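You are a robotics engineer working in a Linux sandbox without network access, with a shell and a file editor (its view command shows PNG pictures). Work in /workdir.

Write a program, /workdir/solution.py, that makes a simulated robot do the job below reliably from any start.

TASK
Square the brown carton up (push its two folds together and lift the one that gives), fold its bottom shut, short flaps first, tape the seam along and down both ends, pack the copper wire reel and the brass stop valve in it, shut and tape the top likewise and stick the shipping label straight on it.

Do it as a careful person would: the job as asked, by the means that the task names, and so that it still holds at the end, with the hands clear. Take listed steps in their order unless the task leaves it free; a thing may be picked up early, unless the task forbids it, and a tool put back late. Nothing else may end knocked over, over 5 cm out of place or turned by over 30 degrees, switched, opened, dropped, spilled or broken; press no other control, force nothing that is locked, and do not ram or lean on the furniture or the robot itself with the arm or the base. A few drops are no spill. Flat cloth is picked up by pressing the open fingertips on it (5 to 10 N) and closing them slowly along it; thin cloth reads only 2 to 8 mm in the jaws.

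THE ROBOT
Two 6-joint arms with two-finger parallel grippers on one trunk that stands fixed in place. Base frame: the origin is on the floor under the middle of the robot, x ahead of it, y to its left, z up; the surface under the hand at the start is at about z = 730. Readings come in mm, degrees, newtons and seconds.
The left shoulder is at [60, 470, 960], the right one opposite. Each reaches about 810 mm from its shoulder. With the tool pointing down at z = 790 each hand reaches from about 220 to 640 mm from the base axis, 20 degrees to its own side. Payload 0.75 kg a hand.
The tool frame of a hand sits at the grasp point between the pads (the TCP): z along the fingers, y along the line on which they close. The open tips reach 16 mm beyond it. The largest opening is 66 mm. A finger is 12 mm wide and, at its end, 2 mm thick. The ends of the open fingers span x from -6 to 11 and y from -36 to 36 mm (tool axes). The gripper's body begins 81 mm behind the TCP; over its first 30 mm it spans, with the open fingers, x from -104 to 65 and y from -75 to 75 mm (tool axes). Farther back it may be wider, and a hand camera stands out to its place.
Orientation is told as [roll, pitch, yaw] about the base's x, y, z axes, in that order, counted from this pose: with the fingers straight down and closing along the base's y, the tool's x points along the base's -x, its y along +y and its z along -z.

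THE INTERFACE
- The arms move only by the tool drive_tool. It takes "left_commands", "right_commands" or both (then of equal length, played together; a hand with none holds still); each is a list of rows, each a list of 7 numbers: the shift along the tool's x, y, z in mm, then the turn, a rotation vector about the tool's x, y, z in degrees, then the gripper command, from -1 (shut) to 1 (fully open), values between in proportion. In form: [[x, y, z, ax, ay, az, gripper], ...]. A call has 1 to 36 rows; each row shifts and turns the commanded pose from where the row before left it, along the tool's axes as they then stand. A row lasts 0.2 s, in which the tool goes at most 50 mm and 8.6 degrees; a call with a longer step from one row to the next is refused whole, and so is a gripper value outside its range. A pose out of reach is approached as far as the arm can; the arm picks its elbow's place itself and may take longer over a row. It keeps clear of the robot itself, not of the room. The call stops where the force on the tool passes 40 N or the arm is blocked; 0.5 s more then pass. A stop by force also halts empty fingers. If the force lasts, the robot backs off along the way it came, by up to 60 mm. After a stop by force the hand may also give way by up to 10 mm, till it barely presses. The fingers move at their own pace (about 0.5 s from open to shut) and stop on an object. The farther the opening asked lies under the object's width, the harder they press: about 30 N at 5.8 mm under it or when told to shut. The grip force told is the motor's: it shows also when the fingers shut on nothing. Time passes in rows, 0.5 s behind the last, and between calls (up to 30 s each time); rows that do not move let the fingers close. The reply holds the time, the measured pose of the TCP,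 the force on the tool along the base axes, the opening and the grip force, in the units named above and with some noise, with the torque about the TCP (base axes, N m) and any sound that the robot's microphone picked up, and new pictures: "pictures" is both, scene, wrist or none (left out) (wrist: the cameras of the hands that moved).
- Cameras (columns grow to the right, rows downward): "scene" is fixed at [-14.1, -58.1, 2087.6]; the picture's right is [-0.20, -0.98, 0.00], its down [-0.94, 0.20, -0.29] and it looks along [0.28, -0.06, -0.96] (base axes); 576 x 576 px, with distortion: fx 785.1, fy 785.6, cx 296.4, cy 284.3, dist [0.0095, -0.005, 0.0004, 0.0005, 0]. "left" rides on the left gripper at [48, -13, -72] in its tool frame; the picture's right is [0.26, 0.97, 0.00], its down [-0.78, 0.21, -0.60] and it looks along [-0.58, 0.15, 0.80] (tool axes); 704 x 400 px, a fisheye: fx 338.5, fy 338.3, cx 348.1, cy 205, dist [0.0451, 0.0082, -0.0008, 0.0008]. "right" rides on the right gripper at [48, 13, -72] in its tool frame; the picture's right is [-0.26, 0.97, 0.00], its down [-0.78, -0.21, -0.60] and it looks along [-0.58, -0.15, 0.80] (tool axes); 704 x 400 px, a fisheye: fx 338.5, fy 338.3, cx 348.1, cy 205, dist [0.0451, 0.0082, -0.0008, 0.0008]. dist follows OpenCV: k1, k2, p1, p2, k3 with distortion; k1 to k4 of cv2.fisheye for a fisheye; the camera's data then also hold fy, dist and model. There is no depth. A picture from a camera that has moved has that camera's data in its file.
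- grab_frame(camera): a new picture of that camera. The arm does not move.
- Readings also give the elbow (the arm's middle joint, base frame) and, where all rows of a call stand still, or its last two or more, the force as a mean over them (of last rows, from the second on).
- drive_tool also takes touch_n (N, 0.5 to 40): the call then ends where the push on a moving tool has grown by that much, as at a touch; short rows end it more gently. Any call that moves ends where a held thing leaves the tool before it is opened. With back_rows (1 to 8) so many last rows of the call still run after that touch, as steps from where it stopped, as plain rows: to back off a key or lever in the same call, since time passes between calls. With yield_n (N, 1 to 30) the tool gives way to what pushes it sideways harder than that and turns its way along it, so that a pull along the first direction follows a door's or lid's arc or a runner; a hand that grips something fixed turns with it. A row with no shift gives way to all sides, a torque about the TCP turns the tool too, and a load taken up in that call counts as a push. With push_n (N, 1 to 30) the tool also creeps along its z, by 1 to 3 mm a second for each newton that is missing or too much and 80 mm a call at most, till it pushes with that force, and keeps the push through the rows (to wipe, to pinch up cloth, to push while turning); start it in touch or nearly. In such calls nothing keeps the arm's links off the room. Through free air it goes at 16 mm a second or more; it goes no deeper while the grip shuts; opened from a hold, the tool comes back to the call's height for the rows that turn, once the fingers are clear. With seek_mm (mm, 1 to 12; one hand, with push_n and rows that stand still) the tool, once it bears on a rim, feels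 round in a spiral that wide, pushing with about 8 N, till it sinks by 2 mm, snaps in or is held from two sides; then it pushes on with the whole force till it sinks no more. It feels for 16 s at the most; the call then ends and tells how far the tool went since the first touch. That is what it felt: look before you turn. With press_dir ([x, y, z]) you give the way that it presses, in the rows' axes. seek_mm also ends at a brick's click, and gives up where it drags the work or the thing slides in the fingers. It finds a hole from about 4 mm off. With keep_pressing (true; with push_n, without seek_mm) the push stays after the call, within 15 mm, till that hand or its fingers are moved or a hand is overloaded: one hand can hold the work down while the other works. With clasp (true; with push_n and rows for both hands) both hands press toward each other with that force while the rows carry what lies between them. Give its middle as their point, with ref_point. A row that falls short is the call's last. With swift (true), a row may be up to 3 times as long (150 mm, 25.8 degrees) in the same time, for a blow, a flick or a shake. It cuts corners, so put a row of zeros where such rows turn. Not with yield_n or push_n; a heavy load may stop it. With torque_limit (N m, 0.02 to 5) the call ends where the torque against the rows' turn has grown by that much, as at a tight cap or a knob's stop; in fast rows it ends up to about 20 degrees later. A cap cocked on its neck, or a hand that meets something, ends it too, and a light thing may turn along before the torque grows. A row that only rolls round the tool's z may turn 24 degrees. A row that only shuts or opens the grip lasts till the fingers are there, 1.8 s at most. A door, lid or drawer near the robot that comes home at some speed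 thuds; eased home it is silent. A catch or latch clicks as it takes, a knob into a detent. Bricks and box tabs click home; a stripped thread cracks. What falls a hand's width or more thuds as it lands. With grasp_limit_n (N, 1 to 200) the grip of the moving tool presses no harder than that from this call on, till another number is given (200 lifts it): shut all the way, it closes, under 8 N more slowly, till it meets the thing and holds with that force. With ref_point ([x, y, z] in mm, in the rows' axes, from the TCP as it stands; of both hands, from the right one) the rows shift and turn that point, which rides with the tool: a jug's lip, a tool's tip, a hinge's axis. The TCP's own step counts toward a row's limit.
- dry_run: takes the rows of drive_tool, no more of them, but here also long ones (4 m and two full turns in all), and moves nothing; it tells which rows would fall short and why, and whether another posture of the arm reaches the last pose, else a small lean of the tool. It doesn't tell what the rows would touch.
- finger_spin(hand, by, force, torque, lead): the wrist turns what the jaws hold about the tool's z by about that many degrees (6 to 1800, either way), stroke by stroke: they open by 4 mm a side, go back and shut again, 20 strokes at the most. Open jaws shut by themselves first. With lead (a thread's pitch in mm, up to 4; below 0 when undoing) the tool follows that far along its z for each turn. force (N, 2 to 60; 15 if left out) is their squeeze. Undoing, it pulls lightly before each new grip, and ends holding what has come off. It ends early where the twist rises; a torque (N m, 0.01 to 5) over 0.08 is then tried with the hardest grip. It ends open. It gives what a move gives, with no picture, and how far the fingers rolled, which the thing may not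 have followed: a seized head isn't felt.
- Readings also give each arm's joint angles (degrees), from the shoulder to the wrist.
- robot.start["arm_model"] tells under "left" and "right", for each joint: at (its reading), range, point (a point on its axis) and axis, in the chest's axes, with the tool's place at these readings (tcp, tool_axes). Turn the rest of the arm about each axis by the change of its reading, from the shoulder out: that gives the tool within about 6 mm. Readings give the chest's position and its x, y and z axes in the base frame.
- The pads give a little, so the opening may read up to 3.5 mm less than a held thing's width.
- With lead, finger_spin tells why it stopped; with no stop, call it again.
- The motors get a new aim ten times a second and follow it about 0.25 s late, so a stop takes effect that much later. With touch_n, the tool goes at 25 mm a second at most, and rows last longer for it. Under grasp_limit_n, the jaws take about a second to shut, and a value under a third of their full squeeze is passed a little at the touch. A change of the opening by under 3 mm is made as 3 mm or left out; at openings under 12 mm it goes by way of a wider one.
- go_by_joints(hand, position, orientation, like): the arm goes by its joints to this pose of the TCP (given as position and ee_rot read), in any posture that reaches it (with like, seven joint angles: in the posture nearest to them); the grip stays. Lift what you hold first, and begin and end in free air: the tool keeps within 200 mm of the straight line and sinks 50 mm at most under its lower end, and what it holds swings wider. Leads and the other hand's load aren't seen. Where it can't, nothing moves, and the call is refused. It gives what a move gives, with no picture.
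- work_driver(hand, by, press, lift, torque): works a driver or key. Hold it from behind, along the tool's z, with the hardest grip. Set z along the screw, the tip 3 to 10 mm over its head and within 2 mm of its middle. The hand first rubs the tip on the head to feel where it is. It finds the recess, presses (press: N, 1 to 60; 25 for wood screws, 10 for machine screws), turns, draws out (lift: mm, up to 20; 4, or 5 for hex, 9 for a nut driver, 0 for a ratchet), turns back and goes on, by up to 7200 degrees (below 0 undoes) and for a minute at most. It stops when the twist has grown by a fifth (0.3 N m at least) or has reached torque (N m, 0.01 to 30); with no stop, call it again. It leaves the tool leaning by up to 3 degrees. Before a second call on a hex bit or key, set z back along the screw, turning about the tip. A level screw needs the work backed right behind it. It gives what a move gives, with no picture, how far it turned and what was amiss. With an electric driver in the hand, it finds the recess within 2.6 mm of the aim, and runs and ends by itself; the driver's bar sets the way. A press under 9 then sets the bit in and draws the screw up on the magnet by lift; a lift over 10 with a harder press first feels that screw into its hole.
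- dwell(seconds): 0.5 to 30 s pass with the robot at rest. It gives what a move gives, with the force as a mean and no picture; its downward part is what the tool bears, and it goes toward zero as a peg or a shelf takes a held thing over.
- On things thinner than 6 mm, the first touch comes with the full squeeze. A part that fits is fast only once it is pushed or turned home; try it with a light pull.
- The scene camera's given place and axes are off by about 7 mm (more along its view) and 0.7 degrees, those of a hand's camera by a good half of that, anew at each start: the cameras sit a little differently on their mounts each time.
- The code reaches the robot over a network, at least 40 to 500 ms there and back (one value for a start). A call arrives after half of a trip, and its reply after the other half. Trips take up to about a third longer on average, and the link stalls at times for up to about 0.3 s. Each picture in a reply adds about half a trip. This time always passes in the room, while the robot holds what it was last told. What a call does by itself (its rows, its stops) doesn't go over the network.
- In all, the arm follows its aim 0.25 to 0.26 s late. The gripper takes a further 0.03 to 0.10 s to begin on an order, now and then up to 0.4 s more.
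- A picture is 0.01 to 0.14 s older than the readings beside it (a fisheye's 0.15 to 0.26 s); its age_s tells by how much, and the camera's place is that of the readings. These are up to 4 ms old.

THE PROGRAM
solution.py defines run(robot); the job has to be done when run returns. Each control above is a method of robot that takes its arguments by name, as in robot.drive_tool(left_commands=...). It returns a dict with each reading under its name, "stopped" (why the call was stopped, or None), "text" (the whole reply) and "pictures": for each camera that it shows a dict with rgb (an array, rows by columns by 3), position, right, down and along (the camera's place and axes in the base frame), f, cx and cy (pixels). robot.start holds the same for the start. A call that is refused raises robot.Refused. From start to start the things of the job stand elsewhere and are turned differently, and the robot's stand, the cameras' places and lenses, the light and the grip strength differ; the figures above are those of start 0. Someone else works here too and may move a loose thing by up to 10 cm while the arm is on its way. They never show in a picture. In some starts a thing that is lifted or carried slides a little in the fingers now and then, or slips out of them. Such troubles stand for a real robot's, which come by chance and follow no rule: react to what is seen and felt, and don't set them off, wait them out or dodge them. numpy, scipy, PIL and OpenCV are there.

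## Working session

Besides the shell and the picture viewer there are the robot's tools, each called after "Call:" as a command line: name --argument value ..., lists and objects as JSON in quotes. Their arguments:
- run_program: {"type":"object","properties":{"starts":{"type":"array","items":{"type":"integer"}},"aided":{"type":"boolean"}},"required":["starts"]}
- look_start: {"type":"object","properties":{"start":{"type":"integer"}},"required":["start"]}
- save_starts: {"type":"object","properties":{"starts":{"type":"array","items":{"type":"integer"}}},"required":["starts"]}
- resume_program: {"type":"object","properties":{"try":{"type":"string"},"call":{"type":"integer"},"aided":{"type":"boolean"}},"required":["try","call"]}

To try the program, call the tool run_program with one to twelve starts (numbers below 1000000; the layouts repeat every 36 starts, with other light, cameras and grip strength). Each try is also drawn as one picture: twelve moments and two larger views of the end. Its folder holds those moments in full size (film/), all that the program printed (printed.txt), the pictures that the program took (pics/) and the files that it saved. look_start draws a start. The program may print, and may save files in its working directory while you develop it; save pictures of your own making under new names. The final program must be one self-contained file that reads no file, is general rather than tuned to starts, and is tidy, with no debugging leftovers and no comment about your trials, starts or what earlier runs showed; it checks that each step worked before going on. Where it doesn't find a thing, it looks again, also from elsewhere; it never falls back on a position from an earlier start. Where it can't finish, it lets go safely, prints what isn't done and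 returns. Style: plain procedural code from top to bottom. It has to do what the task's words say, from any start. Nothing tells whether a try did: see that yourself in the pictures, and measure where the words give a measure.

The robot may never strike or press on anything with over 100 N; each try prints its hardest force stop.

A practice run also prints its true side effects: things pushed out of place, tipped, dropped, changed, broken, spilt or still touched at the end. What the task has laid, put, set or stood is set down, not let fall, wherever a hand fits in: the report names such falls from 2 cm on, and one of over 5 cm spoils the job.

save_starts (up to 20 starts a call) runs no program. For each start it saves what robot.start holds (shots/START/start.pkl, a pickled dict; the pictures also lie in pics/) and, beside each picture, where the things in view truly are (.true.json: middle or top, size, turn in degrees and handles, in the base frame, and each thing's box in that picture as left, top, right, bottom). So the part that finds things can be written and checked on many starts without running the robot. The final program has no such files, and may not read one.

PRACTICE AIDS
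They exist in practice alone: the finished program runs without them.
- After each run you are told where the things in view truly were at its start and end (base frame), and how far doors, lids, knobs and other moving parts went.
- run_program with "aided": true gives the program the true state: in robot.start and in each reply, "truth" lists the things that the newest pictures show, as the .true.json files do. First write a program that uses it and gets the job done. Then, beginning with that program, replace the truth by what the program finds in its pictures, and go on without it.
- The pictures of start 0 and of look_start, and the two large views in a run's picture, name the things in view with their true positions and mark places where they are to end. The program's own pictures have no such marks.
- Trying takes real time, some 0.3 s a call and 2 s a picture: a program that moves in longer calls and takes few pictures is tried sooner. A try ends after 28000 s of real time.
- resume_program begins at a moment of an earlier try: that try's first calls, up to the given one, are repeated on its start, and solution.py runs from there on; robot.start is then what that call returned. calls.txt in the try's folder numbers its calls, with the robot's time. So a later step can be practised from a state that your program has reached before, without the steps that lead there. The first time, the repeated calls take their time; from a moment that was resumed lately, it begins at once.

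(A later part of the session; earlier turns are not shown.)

```bash
cd /workdir; cat src/a_base.py
```

```text
"""Erects a carton, tapes its bottom, packs it, tapes its top and labels it.

Lengths are in mm, angles in degrees, forces in N, places in the base frame. A pose is (position, axes);
a waypoint is a pose, with the force that the tool is to exert there as an optional third member.
"""
import re
from contextlib import suppress

import cv2
import numpy as np
from scipy.sparse import coo_matrix
from scipy.sparse.csgraph import connected_components
from scipy.spatial.transform import Rotation

X, Y, Z = np.eye(3)
LEFT, RIGHT = HANDS = ("left", "right")
SIDE = {LEFT: 1, RIGHT: -1}
OTHER = {LEFT: RIGHT, RIGHT: LEFT}
TABLE = 730.0
STATE = {}  # the robot, its last reply, and what has been found out about the room


class Trouble(Exception):
    """A step has not worked."""


# ---------------------------------------------------------------- geometry

def sin(angle):
    return np.sin(np.radians(angle))


def cos(angle):
    return np.cos(np.radians(angle))


def norm(v):
    return np.linalg.norm(v, axis=-1)


def unit(v):
    return np.asarray(v, float) / norm(v)[..., None]


def heading(angle):
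    return np.stack([cos(angle), sin(angle), 0 * cos(angle)], -1)


def azimuth(v):
    return np.degrees(np.arctan2(v[1], v[0]))


def wrap(angle, period=360):
    return (angle + period / 2) % period - period / 2


def rot(axis, angle):
    x, y, z = unit(axis)
    k = np.array([[0, -z, y], [z, 0, -x], [-y, x, 0]])
    return np.eye(3) + sin(angle) * k + (1 - cos(angle)) * k @ k


def frame(z, x):
    """Axes with this z, and with x as near to the given one as can be."""
    y = unit(np.cross(z, x))
    return np.column_stack([np.cross(y, unit(z)), y, unit(z)])


def moved(pose, shift):
    return (pose[0] + shift, *pose[1:])


def grid(*ranges):
    return np.stack(np.meshgrid(*ranges, indexing="ij"), -1).reshape(-1, len(ranges)).astype(float)


# ---------------------------------------------------------------- the arms

LINKS = np.array([[0, 0, 0], [0, 0, 0], [60, 0, 300], [0, 0, 200], [0, 0, 100], [0, 0, 0]], float)
LOWEST = np.array([-175, -104, 2, -175, -105, -175.0])
HIGHEST = np.array([175, 70, 178, 175, 126, 175.0])
STIFFNESS = np.array([1.2, 4.2, 3.8, 0.7, 1.3, 0.19])  # N m per degree
FARTHEST_LEAD = 50  # a command that lies much farther beyond the tool counts as a blocked arm
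DOWN = np.diag([-1.0, 1, -1])
TIP = np.array([2, 0, 16.0])
SHOULDER = {hand: (np.array([60.0, 470 * SIDE[hand], 960]), np.eye(3)) for hand in HANDS}  # as the readings have it
ARM = {hand: {} for hand in HANDS}
EMPTY = dict(held=None, carried=[], load=(0, TIP), point=TIP)  # what a hand holds, its outline, its weight, where it pushes


def chain(hand, q, shoulder=None):
    """The joints' points and axes, and the tool's pose, at the joint angles q."""
    (p, axes), points, directions = shoulder or ARM[hand]["shoulder"], [], []
    roll = -SIDE[hand] * Z
    for link, axis, angle in zip(LINKS, (roll, Y, Y, roll, Y, roll), q):
        p = p + axes @ link
        points.append(p)
        directions.append(axes @ axis)
        axes = axes @ rot(axis, angle)
    return np.array(points), np.array(directions), p + 200 * axes[:, 2], axes


def forward(hand, q, shoulder=None):
    return chain(hand, q, shoulder)[2:]


def inverse(hand, pose, near=None, shoulder=None):
    """Joint angles for a pose, in the posture nearest to near; None if it is too far."""
    p, axes = shoulder or ARM[hand]["shoulder"]
    w = (pose[0] - 200 * pose[1][:, 2] - p) @ axes
    d, upper, fore, crank = norm(w), np.hypot(60, 300), 300, np.arctan2(60, 300)
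    if not 60 < d < upper + fore - 0.5:
        return None
    q2 = np.arctan2(np.hypot(w[0], w[1]), w[2]) - np.arccos((upper**2 + d**2 - fore**2) / (2 * upper * d)) - crank
    q3 = np.pi - np.arccos((upper**2 + fore**2 - d**2) / (2 * upper * fore)) + crank
    m = (axes @ rot(Z, azimuth(w)) @ rot(Y, np.degrees(q2 + q3))).T @ pose[1]
    s = -SIDE[hand]
    q = np.degrees([s * np.arctan2(w[1], w[0]), q2, q3, s * np.arctan2(m[1, 2], m[0, 2]),
                    np.arccos(np.clip(m[2, 2], -1, 1)), s * np.arctan2(m[2, 1], -m[2, 0])])
    return q if near is None or np.abs(q - near).sum() <= np.abs(flipped(q) - near).sum() else flipped(q)


def flipped(q):
    """The other posture of the wrist for the same pose."""
    return np.r_[q[:3], wrap(q[3] + 180), -q[4], wrap(q[5] + 180)]


def within(q, margin=0):
    return q is not None and (q > LOWEST + margin).all() and (q < HIGHEST - margin).all()


def lever(hand, q, point):
    """The matrix that turns a force at a point of the tool into joint torques."""
    points, axes, p, tool = chain(hand, q)
    return np.cross(axes, p + tool @ point - points) / 1000


def moments(hand, q):
    """The moments of the arm's own weight about its joints, in N m."""
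    points, axes, _, tool = chain(hand, q)
    index = np.arange(6)[:, None]
    arms = (points[4] + tool @ [-15, 0, 80] - points
            + 0.7 * (points[4] - points) * (index < 3) + 0.8 * (points[2] - points) * (index < 2))
    return (np.cross(arms, -0.0118 * Z) * axes).sum(1)


def strain(hand, q, load):
    """The share of its strength that the shoulder needs to raise the arm with a load."""
    return (moments(hand, q)[1] - load[0] * lever(hand, q, load[1])[1, 2]) / 15.7


def droop(hand, q):
    """How far the joints sag under the arm's weight and its load, and their dead band."""
    moment, (weight, middle) = moments(hand, q), ARM[hand]["load"]
    sag = moment * [0, 0.1034, 0.068, 0.466, 0.339, 0] - weight * lever(hand, q, middle) @ Z / STIFFNESS
    return sag, np.array([0.14, 0.27 + 0.0483 * abs(moment[1]), 0.43, 0.22, 0.18, 0.2])


def read_joints(hand):
    """The joint angles as read, refined by the finer reading of the tool's pose."""
    reply = STATE["reply"]
    q = np.array(reply[hand + "_joint angles"])[[0, 1, 3, 4, 5, 6]]
    axes = Rotation.from_euler("xyz", reply[hand + "_ee_rot"], degrees=True).as_matrix() @ DOWN
    fine = inverse(hand, (np.array(reply[hand + "_position"]), axes), q, SHOULDER[hand])
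    return fine if fine is not None and np.abs(fine - q).max() < 0.5 else q


def joints(hand):
    return read_joints(hand) + ARM[hand]["offset"]


def actual(hand, point=TIP):
    """Where a point of the tool has got to."""
    p, axes = forward(hand, joints(hand))
    return p + axes @ point


def aimed(hand):
    return forward(hand, ARM[hand]["aim"])


def opening(hand):
    return STATE["reply"][hand + "_gripper_width"]


def call(control, **arguments):
    reply = getattr(STATE["robot"], control)(**arguments)
    STATE["reply"] = {**STATE["reply"], **reply}
    STATE["sounds"] += str(reply.get("heard") or "")
    return reply


def by_joints(hand, q):
    """Sends an arm to the joint angles q by its joints; tells whether it went."""
    arm = ARM[hand]
    read = q - arm["offset"] - droop(hand, q)[0]
    p, axes = forward(hand, read, SHOULDER[hand])
    try:
        call("go_by_joints", hand=hand, position=p.tolist(), like=np.insert(read, 2, 0).tolist(),
             orientation=Rotation.from_matrix(axes @ DOWN).as_euler("xyz", degrees=True).tolist())
    except STATE["robot"].Refused:
        return False
    arm.update(aim=q, lead=np.zeros(6), push=np.zeros(3), command=(p, axes))
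    return True


def anchor(hand):
    """Makes the commanded pose known, as that which keeps the arm where it is."""
    if not by_joints(hand, joints(hand)):
        ARM[hand].update(aim=joints(hand), lead=np.zeros(6), push=np.zeros(3),
                         command=forward(hand, read_joints(hand), SHOULDER[hand]))


def next_row(hand, q, push, lead):
    """The row that brings the soft arm to the joint angles q, pushing with the given force."""
    arm = ARM[hand]
    sag, band = droop(hand, q)
    if lead:
        arm["lead"] = np.clip(arm["lead"] + 2 * (q - arm["aim"]), -band, band)
    beyond = lever(hand, q, arm["point"]) @ push / STIFFNESS
    beyond *= FARTHEST_LEAD / max(1000 * norm(np.radians(beyond) @ lever(hand, q, np.zeros(3))), FARTHEST_LEAD)
    goal = forward(hand, q + arm["lead"] - arm["offset"] - sag + beyond, SHOULDER[hand])
    p, axes = arm["command"]
    shift = axes.T @ (goal[0] - p)
    turn = Rotation.from_matrix(axes.T @ goal[1]).as_rotvec(degrees=True)
    shift, turn = shift * 49.5 / max(norm(shift), 49.5), turn * 8.5 / max(norm(turn), 8.5)
    arm.update(aim=q, push=push, command=(p + axes @ shift, axes @ Rotation.from_rotvec(turn, True).as_matrix()))
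    return [*shift.tolist(), *turn.tolist(), float(np.clip(arm["jaws"] / 33 - 1, -1, 1))]


def paced(tracks):
    """The tracks with rows put in where a shoulder rises with little strength to spare."""
    angles = {hand: np.array([ARM[hand]["aim"]] + [q for q, _ in track]) for hand, track in tracks.items()}
    splits = np.max([-np.diff(way[:, 1]) / np.interp([strain(hand, q, ARM[hand]["load"]) for q in way[:-1]], [0.86, 0.98], [7, 1.2])
                     for hand, way in angles.items()], 0)
    return {hand: [(q, push) for before, (after, push), n in zip(angles[hand], track, splits)
                   for q in np.linspace(before, after, max(int(n), 0) + 2)[1:]] for hand, track in tracks.items()}


def play(tracks, lead=True):
    """Plays a list of (joint angles, push) for each hand, a row for each."""
    tracks = paced(tracks)
    while any(tracks.values()):
        rows = {hand + "_commands": [next_row(hand, q, push, lead) for q, push in track[:36]]
                for hand, track in tracks.items()}
        reply, played = call("drive_tool", **rows), 36
        cause = reply["stopped"] or "out of reach" * ("out of reach" in reply["text"])
        if cause:
            for hand in HANDS:
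                anchor(hand)
            if "left the tool" not in cause or any(ARM[hand]["held"] in ("gun", "reel", "valve") for hand in tracks):
                raise Trouble(f"a move was cut short ({cause})")
            played = int(re.search(r"\d+", cause)[0])
        tracks = {hand: track[played:] for hand, track in tracks.items()}


def count_rows(a, b, step, turn):
    angle = np.degrees(np.arccos(np.clip((np.trace(a[1].T @ b[1]) - 1) / 2, -1, 1)))
    return int(np.ceil(max(norm(b[0] - a[0]) / step, angle / turn, 1)))


def go(left=None, right=None, step=25, turn=5, still=0, lead=True):
    """Moves the hands together in straight lines through their waypoints; step and turn are a row's."""
    ways = {hand: [way] if isinstance(way, tuple) else way for hand, way in zip(HANDS, (left, right)) if way}
    last = {hand: (*aimed(hand), ARM[hand]["push"]) for hand in ways}
    tracks = {hand: [(ARM[hand]["aim"], ARM[hand]["push"])] for hand in ways}
    for waypoints in zip(*ways.values()):
        goal = {hand: (*waypoint, np.zeros(3))[:3] for hand, waypoint in zip(ways, waypoints)}
        rows = max(max(count_rows(last[hand], goal[hand], step, turn),
                       int(np.ceil(norm(goal[hand][2] - last[hand][2]) / 3))) for hand in ways)
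        for hand, track in tracks.items():
            a, b = last[hand], goal[hand]
            twist = Rotation.from_matrix(a[1].T @ b[1]).as_rotvec()
            for k in np.arange(1, rows + 1) / rows:
                pose = a[0] + k * (b[0] - a[0]), a[1] @ Rotation.from_rotvec(k * twist).as_matrix()
                q = inverse(hand, pose, track[-1][0])
                if not within(q) or np.abs(q - track[-1][0]).max() > 60:
                    raise Trouble(f"the {hand} hand cannot reach {pose[0].round()}")
                track.append((q, a[2] + k * (b[2] - a[2])))
        last = goal
    play({hand: track[1:] + track[-1:] * still for hand, track in tracks.items()}, lead)


def set_jaws(hand, width, rows=3):
    """Opens or shuts the jaws with the arm at rest; with no rows, they move during the next move."""
    ARM[hand]["jaws"] = width
    if rows:
        play({hand: [(ARM[hand]["aim"], ARM[hand]["push"])] * rows})


def stick(tip, toward, slope, roll=0):
    """The pose with the fingertips at tip, pointing toward an azimuth and down by slope."""
    axes = frame(cos(slope) * heading(toward) - sin(slope) * Z, -sin(slope) * heading(toward) - cos(slope) * Z)
    axes = axes @ rot(Z, roll)
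    return tip - axes @ TIP, axes


# ---------------------------------------------------------------- keeping clear

def solid(middle, size, axes=np.eye(3)):
    return np.array(middle, float), axes, np.array(size, float) / 2


def shell(x0, x1, y0, y1, z0, z1, pitch=22):
    """Points on the surface of a block."""
    points = grid(*[np.linspace(a, b, int(np.ceil((b - a) / pitch)) + 1) for a, b in ((x0, x1), (y0, y1), (z0, z1))])
    return points[((points == [x0, y0, z0]) | (points == [x1, y1, z1])).any(1)]


FINGER = np.array([[x, y, z] for z in range(16, -53, -17)
                   for x in np.linspace(-3 - 0.37 * (16 - z), 8 + 0.32 * (16 - z), 3)
                   for y in (0, 2 + 0.37 * (16 - z))])
PALM = {hand: [shell(-25, 25, -76, 76, -99, -73), shell(-113, -60, -27, 27, -138, -93),
               shell(44, 65, -13 * SIDE[hand] - 14, -13 * SIDE[hand] + 14, -94, -72),
               shell(-60, -25, -20, 20, -133, -85), shell(-34, 34, -34, 34, -160, -100, 34)] for hand in HANDS}
ROOM = {"table": [solid((600, 0, TABLE - 100), (900, 3000, 200))], "beam": [solid((0, 0, 770), (350, 1400, 112))],
        "arm bases": [solid(p - 110 * Z, (110, 110, 100)) for p, _ in SHOULDER.values()],
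        "leaflets": [solid((662, 0, TABLE - 29), (120, 3000, 900), rot(Y, 29))]}


def obstacles(*without):
    return [block for name, blocks in ROOM.items() if name not in without for block in blocks]


def fingers(width):
    finger = FINGER + width / 2 * Y
    return [finger, finger * [1, -1, 1]]


def outline(hand, q, width=None, carried=None):
    """Points all over the arm, the hand and what it carries, and a radius for each."""
    points, _, p, axes = chain(hand, q)
    parts = PALM[hand] + (fingers(ARM[hand]["jaws"]) + ARM[hand]["carried"] if width is None else fingers(width) + carried)
    tool = np.vstack(parts) @ axes.T + p
    links = np.vstack([np.linspace(points[1], points[2], 7)[1:], np.linspace(points[2], points[4], 9),
                       p - 170 * axes[:, 2]])
    return np.vstack([tool, links]), np.r_[np.zeros(len(tool)), np.full(len(links), 40.0)]


def distance(points, block):
    beyond = np.abs((points - block[0]) @ block[1]) - block[2]
    return norm(np.maximum(beyond, 0)) + np.minimum(beyond.max(-1), 0)


def gap(points, radii, solids):
    return min((distance(points, block) - radii).min() for block in solids)


def arm_solids(hand, q):
    points, _, p, axes = chain(hand, q)
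    parts = [((0, 0, -28), (56, 90, 90)), ((20, 0, -86), (90, 152, 28)), ((-45, 0, -115), (140, 60, 55)),
             ((0, 0, -165), (76, 76, 130))]
    parts += [((part.max(0) + part.min(0)) / 2, np.ptp(part, axis=0)) for part in ARM[hand]["carried"]]
    links = [solid((a + b) / 2, (70, 70, norm(b - a) + 60), frame(b - a, np.cross(b - a, Z) + 1e-6))
             for a, b in (points[[1, 2]], points[[2, 4]])]
    return [solid(p + axes @ middle, size, axes) for middle, size in parts] + links


def joint_rows(hand, a, b):
    rows = 1
    while True:
        angles = np.linspace(a, b, rows + 1)
        poses = [forward(hand, q) for q in angles]
        if all(count_rows(u, v, 42, 7.5) == 1 for u, v in zip(poses, poses[1:])):
            return list(angles[1:])
        rows += 1 + rows // 8


def route(hand, a, b, solids):
    """Joint angles, row by row, that lead from a to b around the solids."""
    ends = [(points, gap(points, radii, solids)) for points, radii in (outline(hand, a), outline(hand, b))]

    def free(u, v):
        for q in np.linspace(u, v, int(np.abs(v - u).max() / 3) + 2):
            points, radii = outline(hand, q)
            if gap(points, radii, solids) < min(30, *[g - 3 + 0.15 * norm(points - end).max() for end, g in ends]):
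                return False
        return True

    def around(q):
        p, axes = forward(hand, q)
        home = unit((SHOULDER[hand][0] - p) * [1, 1, 0])
        near = [inverse(hand, (p + k * way, axes), q)
                for k in (50, 100, 160, 230) for way in (Z, -axes[:, 2], unit(Z + home), home)]
        return [q] + [c for c in near if within(c) and np.abs(c - q).max() < 70 and free(q, c)][:8]

    def length(way):
        return np.abs(np.diff(way, axis=0) * [2, 2, 2, 1, 1, 0.5]).max(1).sum()

    ways = [[a, b]]
    if not free(a, b):
        starts, goals, mean = around(a), around(b), (a + b) / 2
        high = [np.r_[mean[0] - back, lift, mean[3:]] for back in (0, 25, 50) for lift in ((-10, 80), (-35, 100))]
        ways = sorted(([a, u, v, b] for u in starts for v in goals), key=length)
        ways += sorted(([a, u, m, v, b] for u in starts[:5] for v in goals[:5] for m in high), key=length)
    for way in ways:
        if all(free(u, v) for u, v in zip(way[1:-2], way[2:-1])):
            return [q for u, v in zip(way, way[1:]) if norm(u - v) > 1e-6 for q in joint_rows(hand, u, v)] or [b]
    raise Trouble(f"there is no free way for the {hand} hand")


def sweep(ways):
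    """Plays ways of joint angles. Where a wrist is nearly straight, rows would lose the posture: joints take over."""
    bent = np.all([np.abs(way)[:, 4] > 9 for way in ways.values()], 0)
    for part in np.split(np.arange(len(bent)), np.flatnonzero(np.diff(bent)) + 1):
        if bent[part[0]]:
            play({hand: [(way[k], np.zeros(3)) for k in [*part, part[-1]]] for hand, way in ways.items()})
        elif not all(by_joints(hand, way[min(part[-1] + 1, len(way) - 1)]) for hand, way in ways.items()):
            raise Trouble("a wrist cannot turn over")


def travel(left=None, right=None):
    """Brings the hands through free air to poses or joint angles, together where their ways lie apart."""
    goals = {hand: inverse(hand, goal) if isinstance(goal, tuple) else np.array(goal, float)
             for hand, goal in zip(HANDS, (left, right)) if goal is not None}
    for hand, q in goals.items():
        if not within(q):
            raise Trouble(f"a place is out of the {hand} hand's reach")
    room = obstacles()
    if len(goals) == 2:
        ways = {hand: route(hand, ARM[hand]["aim"], goals[hand], room) for hand in HANDS}
        rows = max(map(len, ways.values()))
        ways = {hand: way + way[-1:] * (rows - len(way)) for hand, way in ways.items()}
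        apart = [gap(*outline(LEFT, a), arm_solids(RIGHT, b)) for a, b in zip(ways[LEFT], ways[RIGHT])]
        if min(apart) > min(40, apart[0] - 3, apart[-1] - 3):
            return sweep(ways)
    for hand in sorted(goals, key=lambda h: -gap(*outline(h, goals[h]), arm_solids(OTHER[h], ARM[OTHER[h]]["aim"]))):
        sweep({hand: route(hand, ARM[hand]["aim"], goals[hand], room + arm_solids(OTHER[hand], ARM[OTHER[hand]]["aim"]))})


def wake(robot):
    STATE.update(robot=robot, reply=robot.start, sounds="", errors=np.zeros(42))
    for hand in HANDS:
        ARM[hand].update(offset=np.zeros(6), shoulder=SHOULDER[hand], jaws=66, **EMPTY)
        anchor(hand)
```

```bash
cd /workdir; cat src/f_job.py
```

```text
# ---------------------------------------------------------------- the job

def survey():
    ROOM["unknown"] = [solid((600, 0, TABLE + 60), (900, 3000, 120))]
    views = look_around()
    if not calibrate(views):
        views += look_around(8)
        if not calibrate(views):
            raise Trouble("the pictures do not tell where the hands truly are")
    for hand in HANDS:
        anchor(hand)
    learn_colours(views)
    for name in SHAPES:
        find(name, views)
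    gun = THINGS["gun"]
    ROOM["unknown"] = [solid(own(gun, [0, -400, 30]), (900, 600, 60), rot(Z, gun[3]))]


def slide(flat, goal):
    """Slides the flat carton to the goal; where the left hand cannot reach it, the right one brings it half way."""
    def room_for(option):
        for hand, way in drag_way(flat, *option).items():
            yield from margins(hand, way, 0, obstacles("table", "flat carton"))

    options = [(goal, {LEFT: (x, y), RIGHT: (x + 270, y)}) for y in (0, -35, -90) for x in (-50, -90)]
    halfway = flat + np.r_[own(goal, 75 * X) - own(flat, 75 * X), 0] / 2
    ways = drag_way(flat, *choose(options + [(halfway, {RIGHT: (75, 0)})], room_for, "to slide the carton", 6))
    for hand in ways:
        set_jaws(hand, 0, 0)
    if LEFT not in ways:
        travel(left=ASIDE)
    approach(**ways)
    if has_moved("flat carton", photograph(*HANDS, "scene")):
        return
    go(**{hand: way[1:3] for hand, way in ways.items()}, step=8, still=1)
    felt = {hand: (actual(hand)[2] - TABLE - 10) * Z for hand in ways}
    go(**{hand: [moved(pose, felt[hand]) for pose in way[3:-1]] for hand, way in ways.items()}, step=8)
    go(**{hand: way[-1] for hand, way in ways.items()})
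    note("flat carton", goal)


def feel_table(flat):
    """Rests the fingers on the table beside the folds, and corrects each arm's height by that."""
    go(*beside_folds(flat, 14, 20), step=15)
    go(*[(*pose[:2], -4 * Z) for pose in beside_folds(flat, -3, 20)], step=4, still=2)
    errors = STATE["errors"].copy()
    misses = [TABLE - actual(hand, [8, 0, 16])[2] for hand in HANDS]
    if np.abs(misses).max() > 9:
        raise Trouble("the fingers did not come down on the table")
    errors[[8, 26, 38]] += [*misses, np.mean(misses)]
    adopt(errors)


def span():
    return norm(actual(LEFT, FOLD_EDGE) - actual(RIGHT, FOLD_EDGE))


def make_room():
    for name in GOODS:
        if THINGS[name][1] < NEAREST_Y:
            pass_on(name)
    stand, goal = standing_place(work_place(UPSIDE_DOWN)), None
    STATE["stand"] = stand
    for _ in range(5):
        flat = find("flat carton", look_at(own(THINGS["flat carton"], 75 * X)))
        if min(squaring_margins(flat, stand, obstacles("table", "flat carton"))) > 10:
            return
        goal = squaring_place(flat, stand) if goal is None else goal
        if norm((goal - flat) * [1, 1, 0, 3]) < 8:
            return
        slide(flat, goal)
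    raise Trouble("the carton would not slide to where there is room")


def square_up():
    flat, stand = THINGS["flat carton"], STATE["stand"]
    way = opening_way(flat, stand)
    for hand in HANDS:
        set_jaws(hand, 40, 0)
    approach(*unzip([beside_folds(flat, 70, 20)] + way))
    if has_moved("flat carton", photograph(*HANDS, "scene")):
        raise Trouble("the carton has been moved")
    feel_table(flat)
    go(*beside_folds(flat, 0, -6), step=2)
    go(*way[0], still=2, lead=False)
    if span() < 360:
        raise Trouble("a hand has slipped over its fold")
    go(*unzip(way[1:4]), step=4, still=2, lead=False)
    if span() > 362:
        raise Trouble("the carton did not open")
    del ROOM["flat carton"]
    go(*unzip(way[4:]), step=10, turn=4, still=2)
    turning, lowering, leaving = standing_way(stand)
    go(*unzip(turning), step=12)
    call("dwell", seconds=8)
    if abs(span() - 160) > 15:
        raise Trouble("the carton has slipped from between the hands")
    go(*unzip(lowering), step=8, still=1)
    go(*unzip(leaving), step=8)
    note_carton(place=stand, waist=UPSIDE_DOWN, shear=10, flaps=np.zeros(4), lying=False, taped=False)
    look_at_carton()


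def fold_end_flaps():
    for side in (1, 0):
        for tries_left in (3, 2, 1, 0):
            if CARTON["flaps"][side] > 79:
                break
            if not tries_left:
                raise Trouble("a short flap does not stay down")
            hinge, inward = side_of(CARTON["place"], CARTON["waist"], side, CARTON["shear"])
            way = choose([short_flap_way(hinge, inward, turn) for turn in (1 - 2 * (side == 0), 1 - 2 * side)],
                         lambda way: margins(RIGHT, way, 66, obstacles("table", "carton")), "to fold a short flap", 10)
            travel(ASIDE, entry(RIGHT, way))
            go(right=way[1:-2], step=6, turn=4, still=1)
            set_jaws(RIGHT, 30)
            call("dwell", seconds=3.5)
            set_jaws(RIGHT, 66)
            go(right=way[-2:], step=12)
            CARTON["flaps"][side] = 87
            look_at_carton(side)


def carry(way):
    coming, lifting, carrying, leaving = way
    set_jaws(LEFT, 0, 0)
    set_jaws(RIGHT, 50, 0)
    approach(*unzip(sum(way, [])))
    go(*unzip(coming[1:]), step=10)
    go(*unzip(lifting), step=4)
    go(*unzip(carrying), step=15, turn=6)
    go(*unzip(leaving), step=5)


def shift_carton():
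    """Brings the carton to where there is room to work on it, unless it is there."""
    waist = CARTON["waist"]
    for _ in range(3):
        if min(work_margins(CARTON["place"], waist)) > 14:
            return
        work = work_place(waist)
        if norm((CARTON["place"] - work) * [1, 1, 0, 3]) < 12:
            return
        carry(shifting_way(CARTON["place"], work, waist))
        note_carton(place=work)
        look_at_carton()
    raise Trouble("the carton does not stay where there is room")


def fold_side_flaps():
    """Both hands shut the long flaps; then the left one reaches over the seam and holds them both."""
    place, waist = CARTON["place"], CARTON["waist"]
    ways = unzip(long_flaps_way(place, waist, CARTON["shear"], CARTON["flaps"][2:]))
    for hand in HANDS:
        set_jaws(hand, 0, 0)
    approach(*ways)
    go(*[way[1:-1] for way in ways], step=6, still=3)
    if max(actual(hand)[2] for hand in HANDS) > TABLE + waist + 66:
        raise Trouble("a long flap does not shut")
    go(left=holding_way(place, waist)["ahead"], step=6)
    go(right=ways[1][-1], step=12)
    note_carton(shear=0, flaps=np.full(4, 90.0))
    if not measure_carton(look_at(own(place, (waist + 50) * Z), hands=[RIGHT]) + photograph(LEFT)):
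        raise Trouble("the carton is not shut")


def fold_flaps():
    fold_end_flaps()
    shift_carton()


def hover_over(name, hand, way_for):
    """Brings a hand to the second point of its way to a thing, once its camera finds the thing where the way leads."""
    for _ in range(4):
        approach(**{hand: way_for(THINGS[name])})
        if not has_moved(name, photograph(hand)):
            way = way_for(THINGS[name])
            approach(**{hand: way})
            go(**{hand: way[1]}, step=12, still=1)
            if not has_moved(name, photograph(hand)):
                return way
            go(**{hand: way[0]})
    raise Trouble(f"the {name} is not where it was")


def take_gun():
    def way_for(gun):
        way = best_lifting_way(gun, GUN_GRIP)
        return [moved(way[0], 90 * Z), moved(way[0], 35 * Z)] + way

    set_jaws(RIGHT, 66, 0)
    way = hover_over("gun", RIGHT, way_for)
    set_jaws(RIGHT, 43, 0)
    go(right=[moved(way[2], 25 * Z), way[2]], step=6, still=1)
    set_jaws(RIGHT, 0, 4)
    if not 12 < opening(RIGHT) < 28:
        set_jaws(RIGHT, 43)
        raise Trouble("the gun's handle is not in the jaws")
    del ROOM["gun"]
    STATE.setdefault("gun's place", THINGS["gun"])
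    STATE["grip"] = GUN_GRIP
    photograph(RIGHT)
    ARM[RIGHT].update(held="gun", load=(2, 8 * Z), carried=carried_gun(GUN_GRIP))
    go(right=way[3:-2], step=12, turn=4)
    ARM[RIGHT].update(load=(4.3, GUN_GRIP[0] + GUN_GRIP[1] @ [20, -8, 26]))
    go(right=way[-2:], step=15, turn=4)


def put_gun_back():
    way = best_lifting_way(STATE["gun's place"], STATE["grip"])[::-1]
    approach(right=way)
    go(right=[way[1], moved(way[2], 2 * Z)], step=12, turn=4)
    ARM[RIGHT].update(load=(2, 8 * Z))
    go(right=way[3:], step=12, turn=4)
    ARM[RIGHT].update(EMPTY)
    note("gun", STATE.pop("gun's place"))
    set_jaws(RIGHT, 43, 4)
    go(right=moved(way[-1], 90 * Z))


def press_on_wall(stage):
    """Rolls the hand farther and farther, till the roller presses hard enough; gives the strip's way with that roll."""
    def twist():
        return STATE["reply"]["right_ft_torque"] @ aimed(RIGHT)[1][:, 2]

    free, width, lever = twist(), opening(RIGHT), -(aimed(RIGHT)[1] @ ARM[RIGHT]["point"])[2] / 1000
    for pry in range(0, 28, 3):
        strip = strip_way(CARTON["place"], CARTON["waist"], STATE["grip"], pry)
        go(right=strip[stage], step=4, turn=3, still=2)
        if abs(twist() - free) > 4.8 * lever:
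            break
        if opening(RIGHT) < width + (pry - 12) / 5:
            raise Trouble("the carton gives way to the roller")
    return strip


def lay_strip():
    grip = STATE["grip"]
    strip, holding = strip_way(CARTON["place"], CARTON["waist"], grip), holding_way(CARTON["place"], CARTON["waist"])
    ARM[RIGHT]["point"] = grip[0] + grip[1] @ ROLLER
    approach(right=whole(strip))
    photograph(*HANDS, "scene")
    go(left=(*aimed(LEFT), -13 * Z))
    go(right=strip["coming"][1:], step=10, still=2)
    strip = press_on_wall("starting")
    go(right=strip["rising"], step=4, turn=3)
    go(left=(*aimed(LEFT), -6 * Z))
    STATE["sounds"] = ""
    go(right=strip["first"], step=4, turn=3)
    if "rip" not in STATE["sounds"]:
        raise Trouble("the tape does not pay out")
    CARTON["taped"] = True
    go(left=holding["yielding"], step=15)
    go(right=strip["second"], step=6, turn=3)
    go(left=holding["behind"], step=12)
    go(right=strip["rounding"], step=3.5, turn=3, still=2)
    strip = press_on_wall("bearing")
    go(right=strip["falling"], step=3.5, turn=3)
    STATE["sounds"] = ""
    for waypoint in strip["cutting"]:
        if "snap" not in STATE["sounds"]:
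            go(right=waypoint, step=4, turn=3, still=1)
    go(right=strip["leaving"], step=8)
    go(left=holding["leaving"], step=20)


def tape_seam():
    """A strip that leaves a gap, or ends short, gets a second one over it."""
    for tail in (43, 29):
        fold_side_flaps()
        take_gun()
        lay_strip()
        put_gun_back()
        if tape_shown(look_at_carton() + look_at_ends(), tail):
            return
    raise Trouble("the tape is not all along the seam and down both ends")


def turn_over():
    goal = packing_place(CARTON["place"])
    if not CARTON["lying"]:
        carry(tipping_way(CARTON["place"], goal))
        note_carton(place=shifted(goal, -6 * X), lying=True)
        look_at_carton()
    carry(righting_way(CARTON["place"], goal))
    note_carton(place=goal, waist=UPRIGHT, shear=0, flaps=np.zeros(4), lying=False, taped=False)
    look_at_carton()


def spread_flaps():
    ways = unzip(spread_way(CARTON["place"]))
    for hand in HANDS:
        set_jaws(hand, 0, 0)
    approach(*ways)
    go(*[way[1:-3] for way in ways], step=6, still=10)
    go(*[way[-3:] for way in ways], step=10)
    CARTON["flaps"][2:] = -30
    look_at_carton(2, 3)
    if CARTON["flaps"][2:].max() > -15:
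        raise Trouble("a long flap does not stay open")


def pick(name, hand):
    """Lifts the reel or the valve by its top rim; gives the hand's lean."""
    grasp = []

    def way_for(place):
        grasp[:] = best_grasp(hand, place, LEANS[hand], obstacles("table", name))[0] or ()
        if not grasp:
            raise Trouble(f"the {hand} hand cannot get at the {name}")
        return grasp_way(place, *grasp)

    set_jaws(hand, 66, 0)
    way = hover_over(name, hand, way_for)
    go(**{hand: way[2]}, step=8, still=1)
    set_jaws(hand, 0, 4)
    if abs(opening(hand) - GOODS[name]) > 6:
        set_jaws(hand, 66)
        raise Trouble(f"the {name} is not in the jaws")
    del ROOM[name]
    STATE["way back"] = way
    ARM[hand].update(held=name, carried=[shell(-36, 36, -36, 36, 10, 48)], load=GOODS_LOAD)
    go(**{hand: way[1::-1]}, step=12)
    return grasp[1]


def set_down(hand, way):
    approach(**{hand: way})
    go(**{hand: way[1:-1]}, step=15)
    go(**{hand: way[-1]}, step=4, still=2)
    ARM[hand].update(EMPTY)
    set_jaws(hand, min(opening(hand) + 16, 66), 4)
    go(**{hand: way[-2::-1]}, step=15)


def pass_on(name):
    """The left hand brings a thing to where the right one can take it, if there is such a place."""
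    grasp = best_grasp(LEFT, THINGS[name], LEANS[LEFT], obstacles("table", name))[0]
    if grasp is None or relay_place(name, grasp[1]) is None:
        return
    travel(right=ASIDE)
    lean = pick(name, LEFT)
    foot = relay_place(name, lean)
    if foot is None:
        raise Trouble(f"there is no room to set the {name} down")
    set_down(LEFT, grasp_way(foot, *best_grasp(LEFT, foot, [lean], obstacles("table"))[0]))
    note(name, np.r_[foot[:3], THINGS[name][3]])


def pack():
    place, inside = CARTON["place"], look_inside()
    for name in sorted(set(GOODS) - set(inside), key=lambda name: norm(THINGS[name][:3] - SHOULDER[RIGHT][0])):
        if name not in ROOM:
            find(name, look_around())
        if best_grasp(RIGHT, THINGS[name], LEANS[RIGHT], obstacles("table", name))[1] < 10:
            pass_on(name)
        travel(left=ASIDE)
        pick(name, RIGHT)
        x = inside[name] = -np.copysign(36, sum(inside.values())) if inside else 34 if name == "reel" else -34
        set_down(RIGHT, grasp_way(own(place, [x, 0, 8]), place[3] + 180 * (x > 0), 0, (205, 20, 0)))
    if len(look_inside()) < 2:
        raise Trouble("the reel and the valve are not both in the carton")
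    look_at_carton()


def peel_label():
    shift_carton()
    set_jaws(LEFT, 66, 0)
    travel(right=ASIDE)
    way = hover_over("label", LEFT, peeling_way)
    set_jaws(LEFT, 26, 0)
    go(left=way[1:4], step=4, still=1)
    set_jaws(LEFT, 0, 4)
    go(left=way[4:], step=6)
    photograph(LEFT, "scene")
    ARM[LEFT].update(held="label", carried=[shell(-36, 40, -40, 0, 16, 114)])


def stick_label():
    laying, dabbing = label_way(CARTON["place"]), dabbing_way(CARTON["place"])
    held = ARM[LEFT]["held"]
    if held:
        approach(left=laying)
        go(left=laying[1:-3], step=4)
        ARM[LEFT].update(EMPTY)
    set_jaws(RIGHT, 0, 0)
    approach(right=dabbing)
    go(right=dabbing[1:12], step=8)
    if held:
        set_jaws(LEFT, 10, 0)
        go(left=laying[-3], still=2)
        go(left=laying[-2:], step=5)
    go(right=dabbing[12:], step=8)
    views = look_at_carton()
    middle = shifted(CARTON["place"], [0, LABEL_Y, UPRIGHT + 52.5 - 75]) - [0, 0, 0, 90]
    place, score = search(views, (SHAPES["label"][0][:2], []), middle, (24, 24), 16)
    STATE["label"] = place - middle, score
    if score < 0.5 or abs(place[3] - middle[3]) > 5:
        raise Trouble("the label does not lie flat and straight on the top")


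def erect():
    make_room()
    square_up()


# ---------------------------------------------------------------- when something goes wrong

def draw_back(hand):
    """Takes a hand away from what it may be touching."""
    p, axes = aimed(hand)
    away = [30 * Z] * 2 if ARM[hand]["held"] else [25 * unit(Z - axes[:, 2]), 40 * Z]
    with suppress(Trouble):
        go(**{hand: [(p, axes), (p + away[0], axes), (p + sum(away), axes)]}, step=8)


def let_go():
    """Puts back what the hands hold, but for the label, and takes them out of the way."""
    for hand in HANDS:
        name = ARM[hand]["held"]
        if name in ("gun", *GOODS) and opening(hand) < 8:
            note(name, THINGS[name] if name == "gun" else np.r_[actual(hand)[:2], THINGS[name][2:]])
            ARM[hand].update(EMPTY)
        draw_back(hand)
    for hand in HANDS:
        name = ARM[hand]["held"]
        if name == "gun":
            put_gun_back()
        elif name in GOODS:
            set_down(hand, STATE["way back"])
            note(name, THINGS[name])
        if name != "label":
            set_jaws(hand, 66, 0)
    travel(ASIDE, ASIDE)


def take_stock():
    """Looks for everything anew."""
    if "carton" in ROOM:
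        look_at_carton(*[side for side in range(4) if not CARTON["taped"] and (side > 1 or CARTON["flaps"][side] < 79)])
    views = look_around()
    for name in set(SHAPES) & set(ROOM):
        spot(name, views)


def accomplish(step):
    """Tells whether a step has worked, in one of a few attempts."""
    for attempt in range(4):
        try:
            if attempt:
                let_go()
            if attempt and step is not survey:
                take_stock()
            step()
            return True
        except (Trouble, STATE["robot"].Refused) as trouble:
            print(f"Trouble: {trouble}.")
    with suppress(Trouble, STATE["robot"].Refused):
        let_go()
    return False


STEPS = [("find the things", survey), ("square the carton up", erect),
         ("fold the bottom's short flaps", fold_flaps), ("shut and tape the bottom", tape_seam), ("turn the carton over", turn_over),
         ("open the top wide", spread_flaps), ("pack the reel and the valve", pack), ("fold the top's short flaps", fold_flaps),
         ("shut and tape the top", tape_seam), ("take the label", peel_label), ("stick the label on", stick_label)]


def run(robot):
    wake(robot)
    for done, (_, step) in enumerate(STEPS):
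        if not accomplish(step):
            print("Not done: " + "; ".join(words for words, _ in STEPS[done:]) + ".")
            return
    with suppress(Trouble):
        travel(ASIDE, ASIDE)
    print("The carton is packed, taped and labelled.")
```

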